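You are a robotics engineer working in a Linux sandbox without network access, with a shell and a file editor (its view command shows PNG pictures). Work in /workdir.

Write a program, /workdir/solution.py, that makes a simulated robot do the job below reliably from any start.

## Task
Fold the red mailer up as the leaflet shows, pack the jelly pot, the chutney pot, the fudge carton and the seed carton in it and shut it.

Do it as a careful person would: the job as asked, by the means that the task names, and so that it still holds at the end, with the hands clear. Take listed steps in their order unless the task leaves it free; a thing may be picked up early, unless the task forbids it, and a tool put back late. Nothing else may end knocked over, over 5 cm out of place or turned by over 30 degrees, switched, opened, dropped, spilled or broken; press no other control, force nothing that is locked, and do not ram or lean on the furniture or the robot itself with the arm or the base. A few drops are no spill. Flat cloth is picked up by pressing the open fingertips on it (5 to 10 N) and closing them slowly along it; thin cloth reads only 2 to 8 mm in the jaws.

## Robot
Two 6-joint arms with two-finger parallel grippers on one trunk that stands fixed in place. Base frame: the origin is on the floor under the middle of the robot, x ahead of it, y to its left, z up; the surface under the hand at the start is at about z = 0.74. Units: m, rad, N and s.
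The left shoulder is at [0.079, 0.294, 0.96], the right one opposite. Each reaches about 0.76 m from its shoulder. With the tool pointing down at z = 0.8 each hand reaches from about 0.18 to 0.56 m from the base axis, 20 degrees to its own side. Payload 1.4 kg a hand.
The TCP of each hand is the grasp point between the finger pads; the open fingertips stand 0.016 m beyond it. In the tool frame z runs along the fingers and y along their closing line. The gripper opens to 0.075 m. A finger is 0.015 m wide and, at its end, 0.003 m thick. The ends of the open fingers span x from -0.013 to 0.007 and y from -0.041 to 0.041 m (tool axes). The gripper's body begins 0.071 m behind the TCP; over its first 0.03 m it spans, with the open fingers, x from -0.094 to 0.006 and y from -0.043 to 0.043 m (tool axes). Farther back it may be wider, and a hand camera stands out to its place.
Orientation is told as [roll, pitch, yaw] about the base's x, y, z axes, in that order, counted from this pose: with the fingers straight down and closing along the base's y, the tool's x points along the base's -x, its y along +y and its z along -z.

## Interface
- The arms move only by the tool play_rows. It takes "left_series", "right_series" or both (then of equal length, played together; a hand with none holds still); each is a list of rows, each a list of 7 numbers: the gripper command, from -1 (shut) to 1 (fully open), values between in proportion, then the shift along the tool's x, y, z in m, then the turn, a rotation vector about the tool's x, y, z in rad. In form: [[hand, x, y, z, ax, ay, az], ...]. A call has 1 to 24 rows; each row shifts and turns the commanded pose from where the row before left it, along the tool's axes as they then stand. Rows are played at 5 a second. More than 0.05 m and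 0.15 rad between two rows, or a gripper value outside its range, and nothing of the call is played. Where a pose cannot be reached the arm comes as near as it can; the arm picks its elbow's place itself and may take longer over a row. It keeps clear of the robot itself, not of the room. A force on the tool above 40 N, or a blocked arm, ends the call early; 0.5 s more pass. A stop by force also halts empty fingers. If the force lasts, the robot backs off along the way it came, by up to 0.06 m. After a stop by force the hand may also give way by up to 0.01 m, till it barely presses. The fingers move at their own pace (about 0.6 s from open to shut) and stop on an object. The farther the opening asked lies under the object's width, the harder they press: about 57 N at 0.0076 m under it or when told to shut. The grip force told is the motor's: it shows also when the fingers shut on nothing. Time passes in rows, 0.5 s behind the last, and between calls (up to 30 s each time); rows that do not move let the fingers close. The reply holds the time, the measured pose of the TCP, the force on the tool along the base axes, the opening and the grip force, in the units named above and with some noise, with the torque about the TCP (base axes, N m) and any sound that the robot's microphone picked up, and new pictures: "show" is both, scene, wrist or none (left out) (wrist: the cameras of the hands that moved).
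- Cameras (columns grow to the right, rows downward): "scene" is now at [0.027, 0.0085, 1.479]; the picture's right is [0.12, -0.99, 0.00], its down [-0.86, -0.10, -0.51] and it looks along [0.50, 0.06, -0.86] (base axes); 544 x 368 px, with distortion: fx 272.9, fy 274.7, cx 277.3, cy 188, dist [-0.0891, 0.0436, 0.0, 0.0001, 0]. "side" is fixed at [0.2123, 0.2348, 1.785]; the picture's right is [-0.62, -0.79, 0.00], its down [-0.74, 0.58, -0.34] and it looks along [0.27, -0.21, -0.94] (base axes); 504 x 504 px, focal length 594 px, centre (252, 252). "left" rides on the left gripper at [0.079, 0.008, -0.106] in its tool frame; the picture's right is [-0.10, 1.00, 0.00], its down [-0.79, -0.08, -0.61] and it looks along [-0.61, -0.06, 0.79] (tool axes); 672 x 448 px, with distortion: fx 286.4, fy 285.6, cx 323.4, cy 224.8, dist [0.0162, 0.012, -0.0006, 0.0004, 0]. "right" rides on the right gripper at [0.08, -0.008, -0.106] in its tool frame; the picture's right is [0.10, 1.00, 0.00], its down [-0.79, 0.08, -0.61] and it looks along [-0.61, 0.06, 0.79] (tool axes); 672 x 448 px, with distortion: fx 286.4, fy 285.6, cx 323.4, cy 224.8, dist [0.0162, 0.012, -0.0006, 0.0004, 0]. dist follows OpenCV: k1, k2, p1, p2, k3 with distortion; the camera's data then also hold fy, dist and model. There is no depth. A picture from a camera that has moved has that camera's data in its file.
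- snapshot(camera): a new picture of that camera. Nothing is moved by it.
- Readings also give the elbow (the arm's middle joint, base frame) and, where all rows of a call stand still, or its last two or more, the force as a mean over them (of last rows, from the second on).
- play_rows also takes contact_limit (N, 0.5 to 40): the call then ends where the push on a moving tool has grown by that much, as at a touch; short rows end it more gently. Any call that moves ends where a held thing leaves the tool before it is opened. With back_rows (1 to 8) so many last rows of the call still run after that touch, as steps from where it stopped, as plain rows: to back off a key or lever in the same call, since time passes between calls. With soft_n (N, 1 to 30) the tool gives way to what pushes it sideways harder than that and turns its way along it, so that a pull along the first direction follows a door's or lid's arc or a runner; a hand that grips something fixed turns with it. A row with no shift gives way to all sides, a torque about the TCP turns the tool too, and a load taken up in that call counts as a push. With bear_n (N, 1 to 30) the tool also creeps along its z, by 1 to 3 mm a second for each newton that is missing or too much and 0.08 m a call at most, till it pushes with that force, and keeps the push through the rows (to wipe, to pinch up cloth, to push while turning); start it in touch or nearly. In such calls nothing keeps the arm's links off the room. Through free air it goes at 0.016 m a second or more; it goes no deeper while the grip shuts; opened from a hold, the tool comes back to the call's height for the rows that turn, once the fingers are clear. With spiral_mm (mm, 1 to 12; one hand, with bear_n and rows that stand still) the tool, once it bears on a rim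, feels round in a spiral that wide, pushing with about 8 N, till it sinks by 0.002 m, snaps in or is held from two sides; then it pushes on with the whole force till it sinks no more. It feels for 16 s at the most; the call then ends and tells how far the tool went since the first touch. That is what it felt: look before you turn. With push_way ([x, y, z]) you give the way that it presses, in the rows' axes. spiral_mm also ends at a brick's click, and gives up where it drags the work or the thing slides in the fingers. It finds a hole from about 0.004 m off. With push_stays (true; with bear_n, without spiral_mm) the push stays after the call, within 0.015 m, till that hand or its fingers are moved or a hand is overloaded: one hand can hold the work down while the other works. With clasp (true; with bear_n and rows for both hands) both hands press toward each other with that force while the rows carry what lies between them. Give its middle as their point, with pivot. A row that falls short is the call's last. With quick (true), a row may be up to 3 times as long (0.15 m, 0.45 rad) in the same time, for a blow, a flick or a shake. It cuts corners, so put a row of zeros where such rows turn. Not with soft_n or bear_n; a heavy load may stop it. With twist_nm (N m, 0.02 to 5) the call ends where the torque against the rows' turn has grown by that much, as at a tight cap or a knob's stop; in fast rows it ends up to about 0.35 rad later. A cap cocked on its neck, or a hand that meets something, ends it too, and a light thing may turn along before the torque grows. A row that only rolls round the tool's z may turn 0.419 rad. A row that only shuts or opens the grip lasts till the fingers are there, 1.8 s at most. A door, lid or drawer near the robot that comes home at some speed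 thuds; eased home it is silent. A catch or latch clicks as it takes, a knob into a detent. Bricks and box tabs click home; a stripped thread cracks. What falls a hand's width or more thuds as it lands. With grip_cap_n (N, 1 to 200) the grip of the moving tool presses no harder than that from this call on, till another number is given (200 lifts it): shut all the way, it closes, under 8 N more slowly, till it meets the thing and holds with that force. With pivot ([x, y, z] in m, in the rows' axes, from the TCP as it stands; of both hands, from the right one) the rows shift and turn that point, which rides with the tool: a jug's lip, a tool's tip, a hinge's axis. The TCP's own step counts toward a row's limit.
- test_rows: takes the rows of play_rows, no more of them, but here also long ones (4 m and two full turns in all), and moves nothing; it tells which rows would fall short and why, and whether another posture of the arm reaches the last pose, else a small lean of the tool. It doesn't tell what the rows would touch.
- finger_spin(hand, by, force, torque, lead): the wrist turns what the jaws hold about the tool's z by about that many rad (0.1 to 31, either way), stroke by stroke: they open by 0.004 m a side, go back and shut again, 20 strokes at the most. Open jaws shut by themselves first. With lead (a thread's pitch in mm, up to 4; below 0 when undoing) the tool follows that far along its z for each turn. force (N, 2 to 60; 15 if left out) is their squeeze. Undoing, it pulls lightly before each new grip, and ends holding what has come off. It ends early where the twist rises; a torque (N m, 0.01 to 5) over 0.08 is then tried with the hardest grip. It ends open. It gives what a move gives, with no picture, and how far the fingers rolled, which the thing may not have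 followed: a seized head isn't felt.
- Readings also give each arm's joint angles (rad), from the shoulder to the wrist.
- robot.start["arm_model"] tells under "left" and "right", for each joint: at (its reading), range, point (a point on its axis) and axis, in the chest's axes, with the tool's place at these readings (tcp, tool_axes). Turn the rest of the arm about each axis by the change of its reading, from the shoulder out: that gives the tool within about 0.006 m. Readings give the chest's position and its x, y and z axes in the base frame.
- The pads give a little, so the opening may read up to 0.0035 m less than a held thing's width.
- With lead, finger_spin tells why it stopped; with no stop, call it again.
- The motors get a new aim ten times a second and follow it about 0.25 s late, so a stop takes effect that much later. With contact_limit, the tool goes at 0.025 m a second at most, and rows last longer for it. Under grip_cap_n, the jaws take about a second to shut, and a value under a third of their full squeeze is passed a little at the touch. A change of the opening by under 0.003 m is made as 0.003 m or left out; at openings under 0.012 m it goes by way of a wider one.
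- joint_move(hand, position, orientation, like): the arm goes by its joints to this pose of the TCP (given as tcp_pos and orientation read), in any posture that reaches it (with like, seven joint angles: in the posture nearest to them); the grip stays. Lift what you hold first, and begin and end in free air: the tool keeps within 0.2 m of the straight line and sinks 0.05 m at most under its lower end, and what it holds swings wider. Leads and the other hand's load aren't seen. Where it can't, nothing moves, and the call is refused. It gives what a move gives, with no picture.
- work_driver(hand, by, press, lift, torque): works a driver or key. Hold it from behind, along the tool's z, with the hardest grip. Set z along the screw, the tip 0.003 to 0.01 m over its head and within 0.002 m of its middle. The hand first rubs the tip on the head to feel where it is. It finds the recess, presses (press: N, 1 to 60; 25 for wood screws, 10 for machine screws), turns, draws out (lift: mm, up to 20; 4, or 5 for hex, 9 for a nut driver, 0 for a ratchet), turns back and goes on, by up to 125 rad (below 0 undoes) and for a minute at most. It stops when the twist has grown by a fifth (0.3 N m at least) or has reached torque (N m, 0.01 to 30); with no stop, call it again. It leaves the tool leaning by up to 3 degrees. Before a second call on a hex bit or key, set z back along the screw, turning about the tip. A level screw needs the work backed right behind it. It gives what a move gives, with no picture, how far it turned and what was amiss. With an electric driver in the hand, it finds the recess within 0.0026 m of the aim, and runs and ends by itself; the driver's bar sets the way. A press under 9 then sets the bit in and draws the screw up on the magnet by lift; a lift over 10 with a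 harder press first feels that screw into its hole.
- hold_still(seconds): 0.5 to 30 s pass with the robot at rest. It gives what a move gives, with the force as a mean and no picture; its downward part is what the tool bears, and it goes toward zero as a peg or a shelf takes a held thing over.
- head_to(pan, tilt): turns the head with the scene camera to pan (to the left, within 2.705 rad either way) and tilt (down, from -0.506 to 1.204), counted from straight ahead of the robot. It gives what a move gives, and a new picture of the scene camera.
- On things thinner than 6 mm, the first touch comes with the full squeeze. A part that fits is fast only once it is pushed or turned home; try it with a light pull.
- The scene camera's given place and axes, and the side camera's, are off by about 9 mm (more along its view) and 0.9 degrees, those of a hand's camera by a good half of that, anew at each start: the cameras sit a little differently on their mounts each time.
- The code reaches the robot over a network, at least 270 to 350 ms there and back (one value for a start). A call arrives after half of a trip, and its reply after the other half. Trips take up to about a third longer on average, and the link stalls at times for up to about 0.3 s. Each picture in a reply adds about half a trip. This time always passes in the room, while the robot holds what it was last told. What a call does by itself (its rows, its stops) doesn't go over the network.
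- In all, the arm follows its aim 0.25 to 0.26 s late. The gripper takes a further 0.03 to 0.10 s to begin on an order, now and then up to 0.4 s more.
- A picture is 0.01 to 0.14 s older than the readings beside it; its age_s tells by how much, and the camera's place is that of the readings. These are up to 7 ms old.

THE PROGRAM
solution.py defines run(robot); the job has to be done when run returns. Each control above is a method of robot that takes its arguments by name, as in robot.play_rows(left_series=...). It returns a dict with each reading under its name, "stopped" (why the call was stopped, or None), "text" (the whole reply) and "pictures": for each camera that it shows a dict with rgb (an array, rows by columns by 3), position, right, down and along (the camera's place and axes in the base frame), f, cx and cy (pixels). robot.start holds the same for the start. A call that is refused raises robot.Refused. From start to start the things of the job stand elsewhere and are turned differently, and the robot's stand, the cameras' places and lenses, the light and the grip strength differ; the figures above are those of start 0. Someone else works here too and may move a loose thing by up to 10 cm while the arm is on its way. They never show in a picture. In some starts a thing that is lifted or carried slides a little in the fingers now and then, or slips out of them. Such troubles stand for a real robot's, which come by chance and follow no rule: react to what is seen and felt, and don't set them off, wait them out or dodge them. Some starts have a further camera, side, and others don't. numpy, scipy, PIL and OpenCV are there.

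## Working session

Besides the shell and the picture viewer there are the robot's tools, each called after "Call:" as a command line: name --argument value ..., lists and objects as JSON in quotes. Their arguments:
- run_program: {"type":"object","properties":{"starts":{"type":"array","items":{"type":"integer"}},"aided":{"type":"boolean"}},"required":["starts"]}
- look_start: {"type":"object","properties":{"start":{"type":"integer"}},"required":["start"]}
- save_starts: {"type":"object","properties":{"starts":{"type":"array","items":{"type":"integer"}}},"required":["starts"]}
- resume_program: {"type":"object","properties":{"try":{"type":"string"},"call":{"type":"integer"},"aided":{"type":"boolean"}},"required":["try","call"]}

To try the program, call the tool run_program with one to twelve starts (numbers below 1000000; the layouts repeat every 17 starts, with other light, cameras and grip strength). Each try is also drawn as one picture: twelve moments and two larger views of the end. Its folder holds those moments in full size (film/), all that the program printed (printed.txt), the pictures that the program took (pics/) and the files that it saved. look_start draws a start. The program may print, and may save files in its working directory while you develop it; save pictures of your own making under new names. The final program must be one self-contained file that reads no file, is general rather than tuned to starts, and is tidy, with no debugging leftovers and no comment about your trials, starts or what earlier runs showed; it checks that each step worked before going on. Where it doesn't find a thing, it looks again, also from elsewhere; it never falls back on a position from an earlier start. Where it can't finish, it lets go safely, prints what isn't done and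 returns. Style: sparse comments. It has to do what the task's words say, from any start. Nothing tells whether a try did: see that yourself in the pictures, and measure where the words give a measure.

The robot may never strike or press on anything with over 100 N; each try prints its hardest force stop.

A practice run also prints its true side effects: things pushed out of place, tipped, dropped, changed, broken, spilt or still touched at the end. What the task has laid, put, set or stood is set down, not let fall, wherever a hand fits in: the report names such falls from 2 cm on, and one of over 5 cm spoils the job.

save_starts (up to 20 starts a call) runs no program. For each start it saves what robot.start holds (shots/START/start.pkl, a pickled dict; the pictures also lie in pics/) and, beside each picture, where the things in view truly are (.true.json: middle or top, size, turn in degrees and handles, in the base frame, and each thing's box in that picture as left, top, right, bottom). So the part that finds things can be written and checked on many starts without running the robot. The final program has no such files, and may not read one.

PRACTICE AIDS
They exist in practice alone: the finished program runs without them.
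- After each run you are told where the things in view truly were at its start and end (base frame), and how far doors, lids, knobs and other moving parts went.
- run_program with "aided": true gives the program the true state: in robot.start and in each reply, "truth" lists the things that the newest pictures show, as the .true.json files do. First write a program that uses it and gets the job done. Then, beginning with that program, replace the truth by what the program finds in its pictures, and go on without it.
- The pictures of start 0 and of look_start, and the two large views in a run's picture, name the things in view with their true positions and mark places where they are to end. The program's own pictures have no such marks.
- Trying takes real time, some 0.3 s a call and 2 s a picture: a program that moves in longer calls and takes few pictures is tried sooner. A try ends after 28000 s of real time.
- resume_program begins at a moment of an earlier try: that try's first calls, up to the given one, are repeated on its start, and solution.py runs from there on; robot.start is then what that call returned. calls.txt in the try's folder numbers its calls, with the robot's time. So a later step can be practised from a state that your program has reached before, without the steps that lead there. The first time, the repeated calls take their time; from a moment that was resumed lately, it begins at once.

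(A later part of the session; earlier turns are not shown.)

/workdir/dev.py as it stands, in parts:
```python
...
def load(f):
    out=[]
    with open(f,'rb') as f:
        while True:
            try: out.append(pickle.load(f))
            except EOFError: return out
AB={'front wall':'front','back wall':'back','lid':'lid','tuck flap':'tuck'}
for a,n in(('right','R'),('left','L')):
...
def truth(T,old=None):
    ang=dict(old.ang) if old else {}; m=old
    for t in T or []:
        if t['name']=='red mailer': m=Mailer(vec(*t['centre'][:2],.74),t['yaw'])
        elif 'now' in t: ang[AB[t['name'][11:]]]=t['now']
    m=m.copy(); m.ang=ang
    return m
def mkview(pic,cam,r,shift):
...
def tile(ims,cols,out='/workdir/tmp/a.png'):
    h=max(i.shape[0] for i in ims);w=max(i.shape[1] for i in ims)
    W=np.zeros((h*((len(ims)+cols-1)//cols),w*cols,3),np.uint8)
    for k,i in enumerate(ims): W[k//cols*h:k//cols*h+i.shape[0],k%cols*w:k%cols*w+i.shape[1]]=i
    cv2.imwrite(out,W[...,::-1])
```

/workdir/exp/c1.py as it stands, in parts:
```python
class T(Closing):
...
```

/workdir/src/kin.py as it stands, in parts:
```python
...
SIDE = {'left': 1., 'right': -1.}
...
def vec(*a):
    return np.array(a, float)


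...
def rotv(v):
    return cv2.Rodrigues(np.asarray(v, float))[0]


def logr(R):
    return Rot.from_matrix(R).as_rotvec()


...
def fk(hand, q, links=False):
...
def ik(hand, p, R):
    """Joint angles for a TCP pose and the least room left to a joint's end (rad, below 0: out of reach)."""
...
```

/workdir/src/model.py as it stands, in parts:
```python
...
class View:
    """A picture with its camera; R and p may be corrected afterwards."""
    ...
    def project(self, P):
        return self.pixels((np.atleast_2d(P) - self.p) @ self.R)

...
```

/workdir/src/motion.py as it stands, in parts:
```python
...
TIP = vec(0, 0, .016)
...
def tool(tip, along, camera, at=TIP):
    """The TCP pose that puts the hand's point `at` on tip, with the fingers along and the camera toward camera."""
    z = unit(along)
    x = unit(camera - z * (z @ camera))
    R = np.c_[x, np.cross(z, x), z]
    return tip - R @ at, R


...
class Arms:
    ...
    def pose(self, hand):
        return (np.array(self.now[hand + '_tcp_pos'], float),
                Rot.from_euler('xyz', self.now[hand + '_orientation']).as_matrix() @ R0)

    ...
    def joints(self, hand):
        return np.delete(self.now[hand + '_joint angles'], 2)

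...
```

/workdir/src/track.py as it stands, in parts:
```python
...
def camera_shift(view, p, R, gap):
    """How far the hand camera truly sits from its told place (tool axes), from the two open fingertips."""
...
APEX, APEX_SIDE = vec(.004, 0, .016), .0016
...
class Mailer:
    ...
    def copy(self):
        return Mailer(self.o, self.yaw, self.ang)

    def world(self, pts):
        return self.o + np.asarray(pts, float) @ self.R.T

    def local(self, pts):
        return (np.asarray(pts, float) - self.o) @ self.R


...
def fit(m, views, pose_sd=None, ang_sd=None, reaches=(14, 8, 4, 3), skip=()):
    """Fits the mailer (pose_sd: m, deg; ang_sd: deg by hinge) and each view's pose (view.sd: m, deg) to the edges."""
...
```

```bash
cd /workdir && cat > cal.py <<'E'
from dev import *
exec(open('/workdir/src/motion.py').read())
import sys
def getfits(run):
    L=load(f'runs/{run}/log.pkl'); m=None; out=[]; sh={h:[] for h in SIDE}
    for e in L:
        r=e['r']
        for c,pic in (r.get('pictures') or {}).items():
            if c in SIDE and r[c+'_finger_gap']>.07:
                s=camera_shift(View(pic),*pose(r,c),r[c+'_finger_gap'])
                if s is not None: sh[c].append(s)
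    print({h:(len(s),np.median(s,0)*1e3,np.std(s,0)*1e3) if s else None for h,s in sh.items()})
    shift={h:np.median(s,0) if s else np.zeros(3) for h,s in sh.items()}
    for e in L:
        r=e['r']; m=truth(r.get('truth'),m); m.ang={}
        if e['call']!='snapshot': continue
        for c,pic in r['pictures'].items():
            if c not in SIDE: continue
            v=mkview(pic,c,r,shift); v.sd=(.015,4.)
            f=fit(m,[v],reaches=(40,24,14,8,4,3))
            p,R=pose(r,c); pt=v.p+v.R@v.tool[0]; Rt=v.R@v.tool[1]
            out.append(dict(n=e['n'],h=c,q=joints(r,c),p=p,R=R,pt=pt,Rt=Rt,hits=f.hits.sum(),tried=f.tried.sum(),spread=v.spread,gap=r[c+'_finger_gap'],F=r[c+'_contact_force'],m=m,match=v.match,view=v))
    return out,shift
if __name__=='__main__':
    for run in sys.argv[1:]:
        o,shift=getfits(run)
        for d in o:
            dq=np.degrees(ik(d['h'],d['pt'],d['Rt'])[0]-ik(d['h'],d['p'],d['R'])[0])
            print(d['n'],d['h'][0],int(d['hits']),int(d['tried']),'q',np.round(np.degrees(d['q'])).astype(int),'dq',np.round(dq,1),'dtip',np.round((d['pt']+d['Rt']@TIP-d['p']-d['R']@TIP)*1e3).astype(int),'drot',np.round(np.degrees(logr(d['R'].T@d['Rt'])),1),'g' if d['gap']<.01 else '')
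E
python3 cal.py 056_start9
```

```text
Traceback (most recent call last):
  File "/workdir/cal.py", line 26, in <module>
    o,shift=getfits(run)
            ~~~~~~~^^^^^
  File "/workdir/cal.py", line 9, in getfits
    if c in SIDE and r[c+'_finger_gap']>.07:
                     ~^^^^^^^^^^^^^^^^^
KeyError: 'left_finger_gap'
```

```bash
cd /workdir && python3 - <<'E'
s=open('dev.py').read()
s=s.replace("""            except EOFError: return out
""","""            except EOFError: break
    now={}
    for e in out:
        if 'r' in e:
            now={**now,**e['r']}
            for k in ('pictures','truth','heard'): now[k]=e['r'].get(k)
            e['r']=now
    return out
""")
open('dev.py','w').write(s)
E
python3 cal.py 056_start9
```

```text
{'left': (2, array([-8.03, -8.1 ,  7.11]), array([0.02, 0.03, 0.09])), 'right': None}
6 l 123 152 q [ 55  41  96 -11  98   5] dq [ 2.3 -2.7  4.5 -6.2  3.6 -1.7] dtip [-10  -5  17] drot [-1.3 -4.6  2.2] 
8 l 159 214 q [ 42  50  60  49 103  19] dq [ 2.6 -4.8  8.2 -8.1  3.2 -0.5] dtip [ -6 -13   8] drot [-0.3 -5.5  1.7] 
10 l 173 248 q [ 50  30 107  -1  77 -13] dq [ 1.8 -3.3  4.9 -6.4  2.8 -1.5] dtip [-4 -4 14] drot [-2.5 -4.   3.6] 
12 l 181 298 q [ 47  49  55  64  82 -83] dq [ 1.9 -4.   6.6 -7.3  1.8 -0.8] dtip [ -3 -15   8] drot [-4.6  0.8  3.3] 
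14 l 197 299 q [ 36  50  57  59  62 -62] dq [ 1.6 -4.5  7.3 -7.8  1.9 -1.2] dtip [  1 -10   6] drot [-4.  -0.4  4.9] 
16 l 97 134 q [ 49  36  92  12  62 -65] dq [ 1.7 -2.9  5.3 -7.7  2.7 -0.7] dtip [-4 -8 12] drot [-4.5 -0.3  4.2] 
18 l 133 203 q [ 52  50  66  31  74 -23] dq [ 1.7 -4.9  8.7 -9.2  2.7 -1.2] dtip [-5 -7 10] drot [-3.5 -3.8  3.9] 
20 l 154 216 q [ 44  50  57  56 107  21] dq [ 2.8 -4.8  8.4 -8.1  3.2 -0.4] dtip [ -7 -13   7] drot [-0.2 -5.6  1.5] 
22 l 142 171 q [ 48  41  96  -1 119  26] dq [ 2.  -2.7  5.6 -7.8  3.  -1.8] dtip [-8 -5 13] drot [ 0.7 -5.1  0.4] 
24 l 182 284 q [45 46 67 57 93 40] dq [ 3.1 -4.1  6.5 -7.1  3.4  0.2] dtip [ -7 -14   4] drot [ 1.1 -5.6  2.3] 
26 l 148 228 q [ 41  65  36  54  62 -46] dq [  1.5  -8.6  16.5 -13.    2.   -1.3] dtip [-4 -8  7] drot [-3.8 -1.8  4.8] 
28 l 119 154 q [ 55  52  70  33 117 -18] dq [ 1.8 -4.2  7.2 -7.5  2.3 -1.5] dtip [-7 -7 12] drot [-3.  -4.   0.8] 
30 l 186 273 q [ 48  48  60  65 102  56] dq [ 3.1 -3.8  6.4 -7.   3.4  0.4] dtip [ -7 -15   3] drot [ 2.5 -5.1  1.7] 
33 l 147 220 q [ 54  34 107  -8 102 -34] dq [ 1.6 -3.   4.9 -6.7  2.1 -1.9] dtip [-6 -3 17] drot [-3.6 -3.5  1.8] 
35 l 159 243 q [ 49  64  32  76  82 -43] dq [  1.9  -7.8  14.1 -11.2   2.1  -1.1] dtip [ -3 -12   5] drot [-4.5 -2.2  3.5] 
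37 l 162 254 q [ 58  61  37  71 111 103] dq [ 2.6 -4.1  7.7 -7.3  3.2  0. ] dtip [ -9 -15   7] drot [ 4.9 -1.6  0.9] 
39 l 176 256 q [ 50  31  93  18 101  13] dq [ 2.5 -3.3  4.6 -5.9  3.1 -1.2] dtip [-8 -9 13] drot [-0.4 -5.   2.1] 
41 l 106 168 q [ 36  36 108 -12  53 -81] dq [ 1.3 -2.   3.1 -5.6  1.4 -1.7] dtip [-3 -9 16] drot [-3.2 -0.1  5.1] 
43 l 170 249 q [ 61  61  43  56 107  38] dq [ 2.5 -5.1  9.2 -8.4  3.2 -0.5] dtip [ -9 -12   8] drot [ 1.1 -5.2  1.4] 
45 l 130 202 q [ 39  35 105  -1  73  76] dq [ 3.1 -3.3  4.4 -6.   4.8 -0.5] dtip [-10 -11  12] drot [ 3.3 -3.6  3.9] 
47 l 141 176 q [ 47  45  80  20 116  33] dq [ 2.6 -2.8  5.1 -6.3  4.  -0.4] dtip [ -8 -10  12] drot [ 0.5 -5.2  0.3] 
49 l 99 168 q [ 39  49  73  19  46 -50] dq [ 1.7 -3.6  6.8 -8.6  2.2 -1. ] dtip [ -5 -10   8] drot [-3.1 -1.1  5.6] 
51 l 145 232 q [ 49  54  59  42  72 -35] dq [ 1.5 -4.9  8.8 -9.1  2.4 -1.1] dtip [-2 -8  8] drot [-4.1 -2.7  3.9] 
53 l 131 230 q [44 64 41 61 75 36] dq [  2.6  -6.9  12.5 -10.9   3.4  -0.3] dtip [ -8 -12   3] drot [ 0.5 -5.2  3.9] 
55 l 191 271 q [ 54  32 107   2  89  -1] dq [ 2.4 -3.   4.3 -5.9  3.5 -0.9] dtip [-6 -7 14] drot [-2.  -4.6  2.6] 
58 l 108 141 q [ 43  47  71  28  96 102] dq [ 2.7 -3.7  6.3 -7.2  3.9 -0.8] dtip [-11 -12  13] drot [ 5.2 -1.3  2.3] 
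61 l 166 239 q [ 44  47  97  -2  65 -28] dq [ 1.6 -3.2  6.  -8.1  2.6 -1.3] dtip [-3 -6 12] drot [-3.4 -3.1  4.5] g
63 l 109 175 q [ 44  50  98  -4  66 -28] dq [ 1.8 -2.6  5.1 -7.9  2.6 -1. ] dtip [-2 -9 12] drot [-3.4 -3.2  4.4] g
65 l 107 175 q [ 44  50  97  -4  66 -28] dq [ 2.1 -2.9  5.7 -8.7  2.9 -0.4] dtip [ -3 -10  13] drot [-3.7 -3.5  4.2] g
67 l 103 170 q [ 44  50  98  -6  66 -28] dq [ 2.1 -2.8  5.7 -8.5  3.2 -0.6] dtip [-4 -9 12] drot [-3.8 -3.2  4.2] g
69 l 113 176 q [ 44  50  97  -4  66 -28] dq [ 1.4 -2.5  4.4 -6.5  1.7 -2.4] dtip [-1 -8 12] drot [-2.6 -3.   5.2] g
72 l 189 262 q [ 53  53  77  26 106  29] dq [ 2.7 -2.8  4.9 -6.4  3.6 -0.3] dtip [ -7 -13   9] drot [ 0.2 -5.4  1.2] g
74 l 40 170 q [ 53  55  78  24 106  29] dq [  3.2  -3.2  11.  -15.4   6.4   1.4] dtip [ -5 -11  -3] drot [-0.2 -9.5 -1.2] g
76 l 41 171 q [ 53  55  78  24 106  29] dq [  3.1  -3.3  11.2 -15.7   6.2   1.4] dtip [ -4 -10  -2] drot [-0.1 -9.6 -1.4] g
78 l 53 243 q [ 53  56  78  24 106  29] dq [  4.1  -7.8  17.4 -15.9   6.5   4.4] dtip [-25   3   5] drot [-0.4 -8.5 -3. ] g
80 l 138 240 q [ 53  56  76  24 107  29] dq [ 2.8 -2.9  5.2 -6.3  4.1  0.4] dtip [ -8 -12  10] drot [-0.2 -5.4  0.7] g
84 r 216 344 q [ 23   1 162 -38  83  -5] dq [-0.1  6.7 -1.8 -5.2 -1.  -0.2] dtip [ 11   7 -11] drot [-0.9 -0.5 -0.2] 
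86 r 173 251 q [ 21  23 106  30  66 -36] dq [ 0.1  2.4  0.8 -3.7 -1.2  0.4] dtip [  4   6 -15] drot [-0.7 -1.1  0. ] 
88 r 182 270 q [ 40  27  98  35 109  43] dq [-1.8  1.9  2.5 -4.8 -1.9 -1.2] dtip [  6  -6 -22] drot [-0.9  1.   0.5] 
90 r 168 257 q [ 21  34  87  45  87 -33] dq [-0.3  1.5  2.1 -4.2 -1.1  0.2] dtip [  2   2 -19] drot [-0.5 -1.   0.5] 
92 r 111 165 q [ 43  36  92  50  89 -20] dq [-1.2  1.8  2.5 -4.1 -1.2 -0.8] dtip [  2  -5 -22] drot [-1.1 -0.3  0.4] 
94 r 141 196 q [ 21  21 108  29  65  13] dq [ 0.2  2.5  1.3 -4.3 -1.4  0.2] dtip [  1   6 -17] drot [-1.5  0.  -0.2] 
96 r 138 244 q [ 23  25 100  48  91   4] dq [-0.9  1.3  3.4 -5.3 -1.4  0.2] dtip [  0  -1 -22] drot [-1.3 -0.5  1.1] 
98 r 161 243 q [ 27  34  87  52  78 -56] dq [-0.6  1.6  2.3 -4.5 -1.2  0.2] dtip [  3   1 -20] drot [-0.1 -1.3  0.7] 
100 r 202 279 q [  7  27 109  28  48 -67] dq [ 0.7  2.   0.7 -4.5 -1.5  1.7] dtip [  5  10 -10] drot [ 0.2 -1.9 -0.1] 
102 r 147 185 q [ 20  29 106  33  65 -87] dq [ 0.2  2.   1.4 -4.9 -1.2  1.3] dtip [  3   7 -15] drot [ 1.1 -1.3  0.6] 
104 r 177 254 q [ 21  25 100  45  67 -64] dq [ 0.   1.9  1.5 -4.3 -1.2  0.7] dtip [  3   6 -17] drot [ 0.1 -1.4  0.4] 
106 r 154 229 q [ 29  17 105  45  74 -42] dq [-0.2  2.   1.9 -4.2 -1.   0.2] dtip [  3   4 -18] drot [-0.5 -0.9  0.4] 
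108 r 132 135 q [ 16  16 120  -4  83  -7] dq [ 0.   3.6 -0.6 -3.7 -0.9  0. ] dtip [  9   6 -14] drot [-0.9 -0.8 -0.1] 
110 r 155 205 q [ 22  19 118  28  66 -80] dq [ 0.   2.8  0.7 -4.4 -1.2  0.7] dtip [  4   6 -15] drot [ 0.6 -1.4  0.3] 
112 r 214 319 q [ 12  15 125  10  69 -32] dq [ 0.5  3.2  0.4 -4.6 -1.   0.8] dtip [  6   9 -14] drot [-0.7 -1.3 -0. ] 
114 r 141 173 q [ 34  40  74  41 100 -25] dq [-1.6  2.1  1.2 -3.8 -2.2 -1.4] dtip [ 10  -4 -22] drot [-1.3 -0.8  0.2] 
116 r 186 293 q [34 28 97 39 91  4] dq [-1.3  2.   2.4 -4.6 -1.6 -0.8] dtip [  4  -3 -22] drot [-1.3 -0.2  0.4] 
118 r 186 307 q [ 27  15 117  22  90 -16] dq [-0.5  3.   1.2 -4.6 -1.2 -0.2] dtip [  5   3 -19] drot [-0.8 -0.7  0.2] 
120 r 145 222 q [ 33  25 104  34  75 -40] dq [-0.5  2.5  1.3 -4.1 -1.1  0. ] dtip [  3   2 -19] drot [-0.4 -0.9  0.4] 
122 r 129 138 q [ 15  31 109  -1  65   2] dq [ 0.4  3.1 -1.  -2.9 -0.7  0.6] dtip [  6   8 -13] drot [-1.  -0.5 -0.1] 
124 r 152 224 q [ 23  37  89  47  69 -69] dq [-0.3  1.8  1.7 -4.4 -1.4  0.5] dtip [  3   4 -18] drot [ 0.4 -1.6  0.5] 
126 r 143 179 q [ 20  30 103  14  89 -18] dq [-0.4  3.1 -0.5 -3.1 -1.1 -0.1] dtip [  7   3 -17] drot [-0.8 -0.7  0.2] 
128 r 192 264 q [  7  23 118  25  39 -72] dq [ 1.5  1.6  0.9 -5.7 -1.2  3.1] dtip [ 4 14 -7] drot [ 0.3 -1.7 -0.3] 
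130 r 131 209 q [  9  28 110   8  43 -95] dq [ 0.7  2.1 -0.2 -4.2 -1.2  2.1] dtip [ 6 10 -5] drot [ 1.3 -1.5  0.1] 
132 r 161 200 q [ 33  18 116   4  96   7] dq [-1.6  3.5 -0.2 -3.7 -2.4 -1.3] dtip [ 11  -1 -18] drot [-1.3 -0.1 -0.1] 
134 r 152 180 q [ 44  15 144 -23 122 109] dq [-3.3  5.1 -0.6 -5.9 -4.1 -3. ] dtip [ 14  -3 -18] drot [ 0.4  1.7 -0.2] 
137 r 101 151 q [ 16  31 125   1  51 -55] dq [ 1.2  2.9  0.1 -5.2 -0.8  2.2] dtip [  2  12 -11] drot [ 0.  -1.6 -0.1] g
139 r 64 92 q [ 16  34 125  -3  51 -56] dq [ 1.3  3.7 -1.4 -4.7 -1.1  2.5] dtip [  6  16 -11] drot [-0.1 -2.   0. ] g
141 r 64 91 q [ 16  34 125  -3  51 -56] dq [ 1.3  3.6 -1.5 -4.7 -1.4  2.5] dtip [  7  16 -10] drot [-0.1 -2.3 -0. ] g
143 r 62 90 q [ 16  34 125  -4  51 -56] dq [ 1.   3.5 -1.8 -4.4 -1.5  1.9] dtip [ 9 15 -8] drot [ 0.1 -2.4 -0.6] g
145 r 62 90 q [ 16  34 125  -4  50 -55] dq [ 1.1  3.8 -1.9 -3.6 -1.2  1.7] dtip [  6  14 -11] drot [-0.4 -1.7 -0.2] g
148 r 146 244 q [ 30  26 126  -2  96   9] dq [-1.   4.2 -1.  -3.5 -1.4 -0.5] dtip [  8   1 -18] drot [-0.9 -0.1  0.4] g
150 r 134 234 q [ 31  29 126  -4  96   9] dq [-1.2  4.2 -1.2 -3.3 -1.4 -0.5] dtip [  8   0 -18] drot [-0.8 -0.1  0.5] g
152 r 130 234 q [ 31  29 126  -4  96   9] dq [-1.3  4.2 -1.2 -3.4 -1.2 -0.4] dtip [  9  -1 -17] drot [-0.6 -0.3  0.8] g
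154 r 139 234 q [ 31  29 126  -3  95   9] dq [-1.3  4.1 -1.3 -3.6 -1.2 -0.5] dtip [ 10   0 -17] drot [-0.7 -0.5  0.7] g
156 r 136 228 q [ 31  29 126  -6  96   9] dq [-1.7  4.4 -1.3 -3.5 -2.  -1.3] dtip [ 10  -2 -18] drot [-1.2 -0.1  0.2] g
```

```bash
cd /workdir && cat > cal2.py <<'E'
from cal import *
from scipy.optimize import least_squares
import os
def data(run):
    f=f'tmp/cal_{run}.pkl'
    if not os.path.exists(f):
        o,shift=getfits(run)
        for d in o:
            v=d.pop('view'); d['cp'],d['cR']=v.p,v.R; d['intr']=(v.f,v.c,v.k); d['shift']=shift[d['h']]
            d['Rc']=v.tool[1].T; d['pc']=-d['Rc']@v.tool[0]-d['shift']
            m=d.pop('m'); d['mo'],d['myaw']=m.o,m.yaw
        pickle.dump(o,open(f,'wb'))
    return pickle.load(open(f,'rb'))
MASS=[(2,.5,.7),(3,.5,.6),(4,.5,.4)]
def gravity(h,q):
    p,R,links=fk(h,q,True); P=[l[0] for l in links]
    pts=[((P[1]+P[2])/2,1.2,2),((P[2]+P[3])/2,.9,3),(P[4],.45,4),(p+R@vec(-.03,0,-.1),.9,6)]
    return np.array([sum(a@np.cross(c-o,vec(0,0,-9.81*m)) for c,m,k in pts if i<k) for i,(o,a) in enumerate(links)])
def solve(o,h,terms,verbose=True):
    D=[d for d in o if d['h']==h and d['hits']>.5*d['tried'] and d['hits']>80 and d['gap']>.05]
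    for d in D: d['q0']=ik(h,d['p'],d['R'])[0]; d['g']=gravity(h,d['q0'])
    sd=np.r_[[3.]*6,[8.]*3,[1.]*3,[.3,.3,.3],[1. if 'g' in terms else 1e-4]*6,[.5 if 's' in terms else 1e-4]*6,[.02 if 'k' in terms else 1e-6]*6,[3 if 'b' in terms else 1e-4]*3,[.5 if 'b' in terms else 1e-4]*3]
    def model(x,d):
        dq=x[:6]+x[15:21]*d['g']+x[21:27]*np.tanh(d['g']/.1)+x[27:33]*np.degrees(d['q0']-vec(.5,.6,1.6,.4,1.57,0))
        p,R=fk(h,d['q0']+np.radians(dq)); B=rotv(np.radians(x[36:39])); c=vec(0,0,.96)
        p,R=c+B@(p-c)+x[33:36]/1e3,B@R
        return p,R,p+R@(d['pc']+x[6:9]/1e3),R@rotv(np.radians(x[9:12]))@d['Rc']
    def res(x):
        out=[x/sd]
        for d in D:
            _,_,cp,cR=model(x,d); v=View.__new__(View); v.f,v.c,v.k=d['intr']; v.p,v.R=cp,cR; e=d['match']; ok=np.abs(e['miss'])<1.5
            m=Mailer(d['mo']+[x[12]/1e3,x[13]/1e3,0],d['myaw']+x[14])
            out.append(((v.project(m.world(e['flat'][ok]))-e['px'][ok])*e['n'][ok]).sum(1)/3)
        return np.concatenate(out)
    s=least_squares(res,np.zeros(len(sd)),x_scale=sd); x=s.x
    err=[]
    for d in D:
        p,R,cp,cR=model(x,d); t=p+R@TIP; loc=cR.T@(t-cp)
        m=Mailer(d['mo']+[x[12]/1e3,x[13]/1e3,0],d['myaw']+x[14]); m0=Mailer(d['mo'],d['myaw'])
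        err.append(np.r_[(m.world(m0.local(d['cp']+d['cR']@loc))-t)*1e3,np.degrees(logr(cR.T@m.R@m0.R.T@d['cR']))])
    err=np.array(err)
    print(h,terms,len(D),'px rms %.2f'%(3*np.sqrt((s.fun[len(sd):]**2).mean())),'tip sd',err[:,:3].std(0),'rot sd',err[:,3:].std(0))
    if verbose:
        print('   dq',x[:6],'cam',x[6:9],x[9:12],'apex',D[0]['shift']*1e3,'m',x[12:15])
        for t,sl in (('g',slice(15,21)),('s',slice(21,27)),('k',slice(27,33)),('b',slice(33,39))):
            if t in terms: print('  ',t,np.round(x[sl],3))
    return x
if __name__=='__main__':
    for run in sys.argv[2:]:
        o=data(run)
        for h in SIDE:
            for t in sys.argv[1].split(','): solve(o,h,t)
E
python3 cal2.py ,g,gs,gsk,gskb 056_start9
```

```text
{'left': (2, array([-8.03, -8.1 ,  7.11]), array([0.02, 0.03, 0.09])), 'right': None}
left  26 px rms 1.88 tip sd [1.6  2.28 1.52] rot sd [0.29 0.29 0.24]
   dq [ 2.04 -1.05  1.1  -4.17  1.91 -2.31] cam [-2.06 -7.64  7.31] [ 0.04 -0.96 -0.07] apex [-8.03 -8.1   7.11] m [ 2.89 -3.5  -1.52]
left g 26 px rms 1.63 tip sd [1.7  2.13 1.14] rot sd [0.33 0.34 0.31]
   dq [ 1.95 -4.23  3.02 -4.56  1.85 -1.94] cam [-1.75 -7.4   8.85] [-0.01 -0.85  0.32] apex [-8.03 -8.1   7.11] m [ 0.79 -0.77 -1.4 ]
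   g [-0.    0.2  -0.1   0.24  0.31 -0.82]
left gs 26 px rms 1.53 tip sd [1.58 2.14 1.14] rot sd [0.32 0.34 0.29]
   dq [ 1.98 -4.6   3.27 -4.63  1.91 -2.02] cam [-1.64 -7.83 10.38] [-0.04 -0.87  0.23] apex [-8.03 -8.1   7.11] m [ 0.79 -0.76 -1.45]
   g [ 0.    0.22 -0.13  0.4  -2.24  0.  ]
   s [ 0.   -0.13  0.09  0.11  0.58 -0.21]
left gsk 26 px rms 1.22 tip sd [1.69 1.46 1.14] rot sd [0.28 0.35 0.24]
   dq [ 2.33 -0.96  3.71 -5.25  1.95 -2.03] cam [-2.12 -8.12  6.96] [-0.09 -0.75  0.24] apex [-8.03 -8.1   7.11] m [ 0.65 -0.57 -1.5 ]
   g [ 0.   -0.14 -0.23  1.34 -0.5  -0.01]
   s [-0.   -0.03  0.1  -0.56  0.45 -0.01]
   k [-0.02  0.01 -0.02  0.    0.01  0.  ]
left gskb 26 px rms 1.00 tip sd [1.26 1.66 1.02] rot sd [0.22 0.3  0.19]
   dq [ 2.81  2.31 -0.22 -5.27  1.65 -1.86] cam [-3.91 -7.65  6.72] [-0.02 -0.43  0.34] apex [-8.03 -8.1   7.11] m [ 0.1  -0.01 -0.61]
   g [-0.   -0.12 -0.    1.24 -0.68 -0.15]
   s [-0.    0.06 -0.01 -0.63  0.46 -0.33]
   k [-0.03  0.   -0.    0.01  0.01 -0.  ]
   b [-9.96  1.36  6.24 -0.14 -0.75  1.4 ]
right  26 px rms 1.71 tip sd [1.57 1.74 1.23] rot sd [0.45 0.32 0.25]
   dq [-1.49 -0.64  1.53 -1.26 -2.42 -0.25] cam [ 0.45  0.12 19.71] [0.66 0.11 0.04] apex [0. 0. 0.] m [-0.55 -0.14 -0.99]
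right g 26 px rms 1.51 tip sd [1.41 1.87 1.21] rot sd [0.42 0.27 0.25]
   dq [-1.37 -1.78  1.66 -1.25 -2.28 -0.16] cam [ 0.53 -0.52 20.54] [0.61 0.25 0.06] apex [0. 0. 0.] m [-1.57 -0.74 -0.98]
   g [-0.    0.09  0.04  0.21 -0.14  1.43]
right gs 26 px rms 1.50 tip sd [1.42 1.93 1.18] rot sd [0.4  0.27 0.25]
   dq [-1.35 -1.94  1.71 -1.22 -2.25 -0.17] cam [ 0.57 -0.64 21.09] [0.58 0.24 0.07] apex [0. 0. 0.] m [-1.65 -0.79 -0.95]
   g [ 0.    0.1   0.03  0.27 -0.66  0.14]
   s [ 0.   -0.05  0.05  0.    0.16  0.2 ]
right gsk 26 px rms 1.15 tip sd [1.35 1.28 1.4 ] rot sd [0.46 0.36 0.22]
   dq [-1.56  2.18  0.5  -1.52 -2.57 -0.42] cam [ 0.92  1.23 17.17] [0.92 0.32 0.09] apex [0. 0. 0.] m [-0.27  0.01 -0.9 ]
   g [ 0.   -0.3   0.22  0.27 -1.06 -0.34]
   s [ 0.    0.06  0.01 -0.1   0.33 -0.36]
   k [-0.03  0.03 -0.01  0.   -0.   -0.01]
right gskb 26 px rms 0.80 tip sd [1.14 1.27 0.85] rot sd [0.21 0.28 0.16]
   dq [-0.95  0.25  0.87 -0.8  -2.9   0.07] cam [ 1.25 -0.3  18.75] [ 0.57  0.21 -0.06] apex [0. 0. 0.] m [-0.01  0.02 -0.11]
   g [-0.    0.04  0.05  0.    0.03 -0.06]
   s [ 0.    0.01  0.02 -0.04  0.24 -0.23]
   k [-0.02 -0.   -0.   -0.   -0.   -0.  ]
   b [ 0.97 -1.71 -5.2  -0.32 -1.54  0.04]
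```

```bash
cd /workdir && (python3 cal2.py ,b,gb,kb 056_start1 > tmp/o1.txt &  python3 cal2.py ,b,gb,kb 056_start3 > tmp/o3.txt; wait; cat tmp/o1.txt tmp/o3.txt); ls runs/056_start9/pics | head -8
```

```text
{'left': (1, array([-7.02, -4.05,  8.19]), array([0., 0., 0.])), 'right': (1, array([-8.64,  6.57,  2.44]), array([0., 0., 0.]))}
left  26 px rms 1.66 tip sd [0.89 1.89 0.94] rot sd [0.35 0.25 0.23]
   dq [-1.32 -0.28  0.71  0.03 -1.78  0.82] cam [-4.02 -3.77  7.39] [ 0.66 -0.33 -1.06] apex [-7.02 -4.05  8.19] m [-1.71  0.9   1.17]
left b 26 px rms 1.16 tip sd [0.93 1.76 0.73] rot sd [0.24 0.25 0.18]
   dq [-0.48  2.39 -0.02  0.26 -2.05  1.85] cam [-5.88 -1.11  5.42] [ 0.83  0.04 -0.24] apex [-7.02 -4.05  8.19] m [-0.01 -0.03  0.19]
   b [ 1.08  3.04 -3.95 -0.42 -2.45 -0.03]
left gb 26 px rms 1.11 tip sd [0.85 1.7  0.73] rot sd [0.21 0.25 0.17]
   dq [-0.77  0.12  0.75  0.31 -2.07  1.87] cam [-5.6  -1.14  6.08] [ 0.8  -0.02 -0.27] apex [-7.02 -4.05  8.19] m [-0.03 -0.02  0.2 ]
   g [0.   0.09 0.06 0.12 0.27 0.76]
   b [ 3.3   1.79 -6.13 -0.17 -1.98 -0.37]
left kb 26 px rms 1.07 tip sd [1.03 1.57 0.73] rot sd [0.2  0.27 0.13]
   dq [-0.54  1.31  0.23  0.25 -2.18  1.81] cam [-5.66 -1.23  5.39] [ 0.78 -0.08 -0.28] apex [-7.02 -4.05  8.19] m [-0.01 -0.03  0.2 ]
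   k [-0.01 -0.01 -0.01 -0.   -0.   -0.  ]
   b [ 1.23  3.08 -5.5   0.04 -1.67 -0.05]
right  26 px rms 1.50 tip sd [1.58 1.77 0.92] rot sd [0.28 0.31 0.17]
   dq [ 0.16  0.69  0.19 -0.11  1.12 -0.17] cam [-7.36  5.18 -1.42] [ 0.11 -0.08 -0.26] apex [-8.64  6.57  2.44] m [-1.12 -1.47  0.3 ]
right b 26 px rms 1.23 tip sd [1.27 1.6  0.84] rot sd [0.25 0.23 0.16]
   dq [-0.1   2.11  0.23  0.01  0.71  0.19] cam [-6.59  4.83 -2.5 ] [ 0.06 -0.12 -0.41] apex [-8.64  6.57  2.44] m [ 0.   -0.04  0.26]
   b [-0.35  4.39 -0.42  0.58 -1.61  0.07]
right gb 26 px rms 1.07 tip sd [0.98 1.54 0.85] rot sd [0.18 0.26 0.14]
   dq [-0.31 -2.41  2.11  0.49  0.71  0.33] cam [-5.77  4.62  1.78] [-0.01 -0.2  -0.39] apex [-8.64  6.57  2.44] m [-0.02 -0.06  0.26]
   g [-0.    0.2  -0.12  0.62  1.32 -0.96]
   b [ 1.53  6.47 -9.01  0.28 -1.46  0.37]
right kb 26 px rms 1.05 tip sd [0.96 1.32 0.91] rot sd [0.15 0.23 0.1 ]
   dq [0.13 0.39 0.34 0.71 0.64 0.44] cam [-5.5   4.65  0.64] [ 0.08 -0.38 -0.52] apex [-8.64  6.57  2.44] m [-0.   -0.05  0.25]
   k [-0.02 -0.   -0.01 -0.01 -0.01  0.  ]
   b [ 0.18  4.79 -5.17 -0.2  -1.01  0.16]
{'left': (15, array([-10.04,  -4.38,   8.76]), array([0.28, 0.4 , 0.3 ])), 'right': (11, array([-0.44,  3.56, -1.05]), array([0.36, 0.61, 0.25]))}
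left  26 px rms 1.48 tip sd [1.53 1.1  0.86] rot sd [0.25 0.34 0.21]
   dq [-0.89  0.42  0.48  0.95 -0.07  2.01] cam [-8.11 -5.62  6.93] [-0.36 -0.12 -0.13] apex [-10.04  -4.38   8.76] m [-0.44  0.33  1.09]
left b 26 px rms 1.10 tip sd [1.44 1.29 0.8 ] rot sd [0.32 0.26 0.2 ]
   dq [-0.29  2.15  0.19  0.96 -0.36  2.32] cam [-7.79 -4.28  5.33] [-0.12 -0.27 -0.01] apex [-10.04  -4.38   8.76] m [-0.02 -0.03  0.25]
   b [ 1.78  2.72 -1.22 -0.45 -1.69 -0.17]
left gb 26 px rms 0.99 tip sd [1.44 0.93 0.82] rot sd [0.21 0.22 0.16]
   dq [-0.66 -0.58  1.68  0.74 -0.42  2.32] cam [-7.73 -4.5   8.89] [-0.18 -0.22 -0.03] apex [-10.04  -4.38   8.76] m [-0.04 -0.    0.27]
   g [-0.    0.12  0.02  0.38  1.57 -0.07]
   b [ 4.03  0.34 -1.27 -0.33 -1.43 -0.55]
left kb 26 px rms 0.97 tip sd [1.21 1.2  0.83] rot sd [0.2  0.25 0.12]
   dq [-0.25  1.02  0.99  0.82 -0.45  2.29] cam [-7.39 -4.81  6.89] [-0.22 -0.47 -0.08] apex [-10.04  -4.38   8.76] m [-0.03 -0.02  0.28]
   k [-0.01 -0.01 -0.01 -0.01 -0.01  0.  ]
   b [ 2.98  1.79 -0.77  0.02 -1.13 -0.37]
right  26 px rms 1.29 tip sd [1.35 1.16 1.06] rot sd [0.27 0.27 0.13]
   dq [-0.19  0.28  0.26  0.44  1.37  2.39] cam [ 1.62  1.14 -3.79] [-0.41  0.33 -0.68] apex [-0.44  3.56 -1.05] m [-2.   -1.53 -0.07]
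right b 26 px rms 1.11 tip sd [1.39 1.05 0.94] rot sd [0.33 0.23 0.17]
   dq [-0.13  1.23  0.01  0.86  1.24  2.5 ] cam [ 0.62  1.05 -5.49] [-0.44  0.5  -0.46] apex [-0.44  3.56 -1.05] m [-0.01 -0.   -0.04]
   b [ 1.38  0.15 -3.26  0.68 -1.19  0.19]
right gb 26 px rms 1.01 tip sd [1.3  0.96 1.  ] rot sd [0.31 0.23 0.15]
   dq [-0.28 -0.33  0.62  0.84  1.38  2.3 ] cam [ 1.05  1.18 -3.88] [-0.55  0.5  -0.24] apex [-0.44  3.56 -1.05] m [-0.03 -0.02 -0.01]
   g [0.   0.09 0.07 0.2  1.32 0.82]
   b [ 2.62  1.78 -3.23  0.87 -1.27  0.41]
right kb 26 px rms 0.95 tip sd [1.18 0.97 0.91] rot sd [0.33 0.26 0.12]
   dq [0.16 1.02 0.11 0.6  1.26 2.25] cam [ 1.25  1.54 -4.27] [-0.51  0.3  -0.22] apex [-0.44  3.56 -1.05] m [-0.01  0.   -0.05]
   k [-0.01 -0.02 -0.01 -0.01 -0.01 -0.  ]
   b [ 0.6  -0.5  -1.64  0.38 -0.89  0.07]
000_left.json
000_left.png
000_right.json
000_right.png
000_scene.json
000_scene.png
000_side.json
000_side.png
```

```bash
cd /workdir && cat > tmp/v1.py <<'E'
from cal import *
L=load('runs/056_start9/log.pkl'); ims=[]
for n in (0,6,86,108):
  for c,pic in L[n]['r']['pictures'].items():
    if c not in SIDE: continue
    r=L[n]['r']; v=View(pic); p,R=pose(r,c); g=r[c+'_finger_gap']
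    im=v.rgb.copy()
    for s in(-1,1):
        px=v.project(p+R@(APEX+vec(0,s*(g/2+APEX_SIDE),0)))[0]; cv2.drawMarker(im,tuple(px.astype(int)),(0,255,0),cv2.MARKER_CROSS,9,1)
    ims.append(im); print(n,c,v.f,v.c,R.T@(v.p-p))
tile(ims[:4],2)
E
python3 tmp/v1.py 2>&1 | tail -6 || true; PYTHONPATH=. python3 tmp/v1.py
```

```text
0 right [286.4 285.6] [322.9 224.3] [ 0.08 -0.01 -0.11]
0 left [286.4 285.6] [322.9 224.3] [ 0.08  0.01 -0.11]
6 left [286.4 285.6] [322.9 224.3] [ 0.08  0.01 -0.11]
86 right [286.4 285.6] [322.9 224.3] [ 0.08 -0.01 -0.11]
108 right [286.4 285.6] [322.9 224.3] [ 0.08 -0.01 -0.11]Traceback (most recent call last):
  File "/workdir/tmp/v1.py", line 1, in <module>
    from cal import *
  File "/workdir/cal.py", line 1, in <module>
    from dev import *
  File "/workdir/dev.py", line 1, in <module>
    exec(open('/workdir/src/kin.py').read()+open('/workdir/src/model.py').read()+open('/workdir/src/track.py').read())
    ~~~~^^^^^^^^^^^^^^^^^^^^^^^^^^^^^^^^^^^^^^^^^^^^^^^^^^^^^^^^^^^^^^^^^^^^^^^^^^^^^^^^^^^^^^^^^^^^^^^^^^^^^^^^^^^^^^
  File "<string>", line 4, in <module>
ModuleNotFoundError: No module named 'cv2'
```

View /workdir/tmp/a.png

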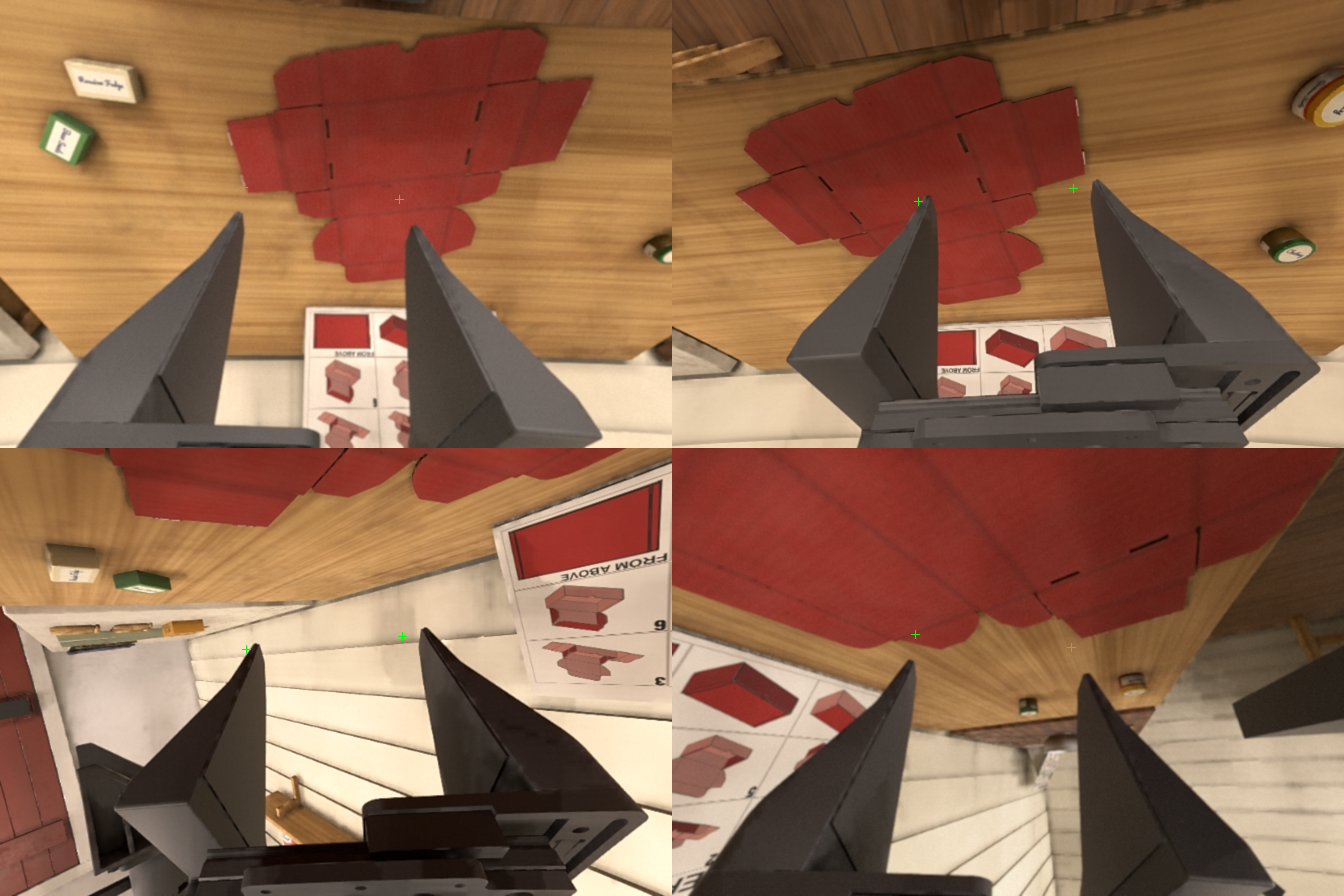

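```bash
cd /workdir && python3 - <<'E'
s=open('cal2.py').read()
s=s.replace("    D=[d for d in o if","    H=[d for d in o if d['h']==h]\n    for a,b in zip([H[0]]+H,H): b['dir']=np.tanh((b['q']-a['q'])/.02)\n    D=[d for d in o if")
s=s.replace("x[21:27]*np.tanh(d['g']/.1)","x[21:27]*d['dir']")
open('cal2.py','w').write(s)
E
(python3 cal2.py s,sg,sgb 056_start1 056_start9 > tmp/o1.txt &  python3 cal2.py s,sg,sgb 056_start3 > tmp/o3.txt; wait; cat tmp/o1.txt tmp/o3.txt); grep -ho '"foot_top_z": \[[0-9.]*' shots/*/pics/*scene*.true.json | sort | uniq -c; python3 - <<'E'
import pickle
for s in (1,3,9):
    d=pickle.load(open(f'/workdir/shots/{s}/start.pkl','rb')); print(d['chest position'],d['chest axes'],d['head pan, tilt'])
print(d['arm_model']['left'])
E
```

```text
left s 26 px rms 1.28 tip sd [0.8  1.41 0.92] rot sd [0.35 0.28 0.2 ]
   dq [-1.24 -0.04  0.52 -0.   -1.79  1.06] cam [-4.37 -3.88  6.89] [ 0.54 -0.34 -0.9 ] apex [-7.02 -4.05  8.19] m [-1.21  0.6   1.07]
   s [-0.2   0.06  0.09  0.06 -0.03 -0.09]
left sg 26 px rms 1.25 tip sd [0.73 1.4  0.9 ] rot sd [0.34 0.26 0.19]
   dq [-1.17  0.26 -0.26 -0.04 -1.71  1.17] cam [-4.39 -3.22  6.09] [ 0.63 -0.35 -0.74] apex [-7.02 -4.05  8.19] m [-1.02  0.49  0.95]
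   g [-0.   -0.01  0.14  0.01 -0.5  -0.65]
   s [-0.19  0.05  0.09  0.07 -0.03 -0.07]
left sgb 26 px rms 0.77 tip sd [0.75 1.29 0.68] rot sd [0.2  0.26 0.12]
   dq [-0.59  1.14 -0.06  0.23 -2.16  1.83] cam [-5.67 -1.61  5.54] [ 0.75 -0.08 -0.33] apex [-7.02 -4.05  8.19] m [-0.02 -0.03  0.21]
   g [-0.    0.05  0.08  0.05  0.36  0.1 ]
   s [-0.16 -0.04  0.01  0.02 -0.03 -0.07]
   b [ 1.86  2.87 -5.21 -0.11 -1.9  -0.14]
right s 26 px rms 1.02 tip sd [1.07 1.21 0.88] rot sd [0.3  0.25 0.13]
   dq [ 0.19  1.09 -0.69  0.44  1.07 -0.28] cam [-6.31  6.55 -1.06] [ 0.31 -0.18 -0.09] apex [-8.64  6.57  2.44] m [-0.36 -0.52  0.35]
   s [-0.2  -0.03 -0.02 -0.03 -0.11 -0.11]
right sg 26 px rms 1.00 tip sd [1.08 1.21 0.86] rot sd [0.29 0.25 0.14]
   dq [ 0.21  0.96 -0.92  0.38  1.14 -0.32] cam [-6.33  6.66 -0.99] [ 0.3  -0.17 -0.01] apex [-8.64  6.57  2.44] m [-0.32 -0.47  0.32]
   g [-0.    0.01  0.05  0.07 -0.32  0.1 ]
   s [-0.19 -0.02 -0.01 -0.02 -0.13 -0.11]
right sgb 26 px rms 0.71 tip sd [0.82 1.16 0.74] rot sd [0.17 0.19 0.09]
   dq [-0.07  0.33  0.1   0.54  0.57  0.18] cam [-5.54  5.71  0.58] [ 0.19 -0.26 -0.29] apex [-8.64  6.57  2.44] m [ 0.01 -0.04  0.25]
   g [-0.    0.08 -0.04  0.22  0.62 -0.45]
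   s [-0.15 -0.07 -0.04 -0.03 -0.1  -0.09]
   b [-0.57  3.84 -3.8   0.06 -1.25  0.01]
left s 26 px rms 1.34 tip sd [1.16 1.55 1.31] rot sd [0.3  0.28 0.25]
   dq [ 1.93 -1.05  1.36 -4.52  1.87 -2.04] cam [-3.17 -8.5   5.54] [-0.14 -0.78  0.05] apex [-8.03 -8.1   7.11] m [ 2.95 -3.61 -1.3 ]
   s [-0.17 -0.   -0.18 -0.17 -0.03 -0.02]
left sg 26 px rms 1.10 tip sd [1.46 1.61 1.11] rot sd [0.27 0.31 0.27]
   dq [ 1.97 -4.74  3.47 -4.71  2.   -1.53] cam [-2.08 -8.24  8.86] [-0.21 -0.81  0.44] apex [-8.03 -8.1   7.11] m [ 1.28 -1.45 -1.2 ]
   g [-0.    0.25 -0.17  0.3   1.14 -0.61]
   s [-0.17 -0.06 -0.05 -0.07  0.01  0.03]
left sgb 26 px rms 0.75 tip sd [0.9  1.56 0.97] rot sd [0.22 0.26 0.13]
   dq [ 2.23  0.88 -0.33 -4.73  1.66 -1.5 ] cam [-4.31 -7.76  6.81] [-0.12 -0.49  0.5 ] apex [-8.03 -8.1   7.11] m [ 0.09 -0.02 -0.51]
   g [-0.    0.04  0.06  0.25  0.63  0.23]
   s [-0.19 -0.04 -0.07 -0.09 -0.04 -0.06]
   b [-8.88  1.82  4.55 -0.61 -1.11  1.27]
right s 26 px rms 1.24 tip sd [1.28 0.98 1.28] rot sd [0.49 0.4  0.17]
   dq [-1.5  -0.37  1.12 -1.11 -2.52 -0.52] cam [ 0.9   1.23 19.21] [0.81 0.14 0.3 ] apex [0. 0. 0.] m [ 0.55  0.49 -0.91]
   s [-0.24  0.01 -0.02  0.   -0.12 -0.21]
right sg 26 px rms 1.11 tip sd [1.18 0.98 1.28] rot sd [0.47 0.37 0.16]
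   dq [-1.45 -0.74  0.76 -1.11 -2.46 -0.36] cam [ 0.82  0.76 19.28] [0.82 0.17 0.21] apex [0. 0. 0.] m [-0.28  0.01 -0.94]
   g [ 0.    0.03  0.13 -0.01 -0.01  0.78]
   s [-0.23  0.01 -0.01  0.02 -0.12 -0.19]
right sgb 26 px rms 0.64 tip sd [1.04 0.91 0.8 ] rot sd [0.22 0.29 0.13]
   dq [-0.75  0.73  0.45 -0.77 -2.86 -0.04] cam [ 0.85  0.03 19.34] [0.55 0.19 0.14] apex [0. 0. 0.] m [-0.    0.02 -0.11]
   g [0.   0.05 0.05 0.14 0.92 0.1 ]
   s [-0.18 -0.02 -0.01 -0.01 -0.06 -0.1 ]
   b [ 0.03 -2.29 -4.81 -0.21 -1.76 -0.1 ]
left s 26 px rms 1.12 tip sd [1.41 0.87 0.87] rot sd [0.24 0.32 0.19]
   dq [-0.83  0.8   0.08  1.   -0.02  1.73] cam [-7.97 -5.83  6.21] [-0.28 -0.13 -0.34] apex [-10.04  -4.38   8.76] m [ 0.02 -0.22  0.99]
   s [-0.2  -0.04 -0.05 -0.03 -0.   -0.01]
left sg 26 px rms 0.98 tip sd [1.4  0.87 0.85] rot sd [0.23 0.3  0.18]
   dq [-0.81  0.55 -0.71  0.77  0.02  1.95] cam [-8.19 -5.38  6.08] [-0.28 -0.13 -0.15] apex [-10.04  -4.38   8.76] m [-0.41  0.33  0.97]
   g [ 0.    0.01  0.27 -0.01 -0.13  0.86]
   s [-0.19 -0.07 -0.05  0.01 -0.02 -0.01]
left sgb 26 px rms 0.79 tip sd [1.31 0.83 0.77] rot sd [0.2  0.23 0.14]
   dq [-0.47  0.6   0.27  0.83 -0.37  2.13] cam [-7.6  -4.64  6.95] [-0.16 -0.26 -0.17] apex [-10.04  -4.38   8.76] m [-0.03 -0.02  0.28]
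   g [-0.    0.05  0.11  0.11  0.79  0.34]
   s [-0.14 -0.06 -0.03 -0.    0.    0.  ]
   b [ 2.94  2.01 -1.48 -0.09 -1.06 -0.35]
right s 26 px rms 1.01 tip sd [1.12 0.88 1.03] rot sd [0.27 0.26 0.12]
   dq [-0.22  0.49 -0.12  0.59  1.38  1.9 ] cam [ 1.92  3.18 -3.75] [-0.29  0.32  0.01] apex [-0.44  3.56 -1.05] m [-1.32 -0.97 -0.29]
   s [-0.18 -0.01  0.01 -0.04 -0.06 -0.04]
right sg 26 px rms 0.90 tip sd [1.09 0.74 0.98] rot sd [0.26 0.24 0.09]
   dq [-0.16  0.33 -1.03  0.65  1.49  1.85] cam [ 2.37  3.14 -1.96] [-0.36  0.25  0.17] apex [-0.44  3.56 -1.05] m [-0.62 -0.41 -0.35]
   g [ 0.    0.    0.16  0.43  0.21 -0.87]
   s [-0.18 -0.04 -0.01 -0.   -0.07 -0.06]
right sgb 26 px rms 0.80 tip sd [1.07 0.69 0.95] rot sd [0.29 0.21 0.11]
   dq [-0.08  0.27 -0.3   0.75  1.33  1.97] cam [ 1.71  2.62 -3.16] [-0.46  0.39  0.22] apex [-0.44  3.56 -1.05] m [-0.02 -0.   -0.07]
   g [0.   0.04 0.13 0.23 0.74 0.11]
   s [-0.15 -0.04 -0.03 -0.03 -0.05 -0.05]
   b [ 1.86  0.05 -2.3   0.39 -0.86  0.26]
     85 "foot_top_z": [0.74
[0.0001, 0.0, 0.9601] [[1.0, 0.0, 0.0], [0.0, 1.0, 0.0], [0.0, 0.0, 1.0]] [0.15, 1.035]
[-0.0001, 0.0001, 0.9601] [[1.0, 0.0, 0.0], [0.0, 1.0, 0.0], [0.0, 0.0, 1.0]] [-0.01, 1.075]
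[-0.0, -0.0001, 0.9601] [[1.0, 0.0, 0.0], [0.0, 1.0, 0.0], [0.0, 0.0, 1.0]] [-0.147, 1.117]
{'at': [0.78173, 0.32149, 0.0, 1.55648, 1.26013, 1.56312, 0.77702], 'range': [[-2.58309, 3.01942], [-1.53589, 2.05949], [0.0, 0.0], [0.03491, 3.05433], [-1.53589, 1.53589], [0.03491, 3.10669], [-2.05949, 2.05949]], 'point': [[0.06, 0.3, -0.0409], [0.0742, 0.2859, 0.0], [0.0742, 0.2859, 0.0], [0.1334, 0.2271, 0.2505], [0.312, 0.0498, 0.2336], [0.3402, 0.0218, 0.1598], [0.3121, 0.0494, 0.1243]], 'axis': [[0.0, 0.0, -1.0], [0.7045, 0.7097, 0.0], [0.0, 0.0, 0.0], [0.7045, 0.7097, 0.0], [0.7045, 0.7097, 0.0], [0.7097, -0.7045, 0.0037], [0.0028, 0.0081, 1.0]], 'slides': [False, False, False, False, False, False, False], 'tcp': [0.2677, 0.0485, -0.0066], 'tool_axes': [[-1.0, 0.0048, 0.0028], [0.0047, 1.0, -0.0081], [-0.0028, -0.0081, -1.0]]}
```

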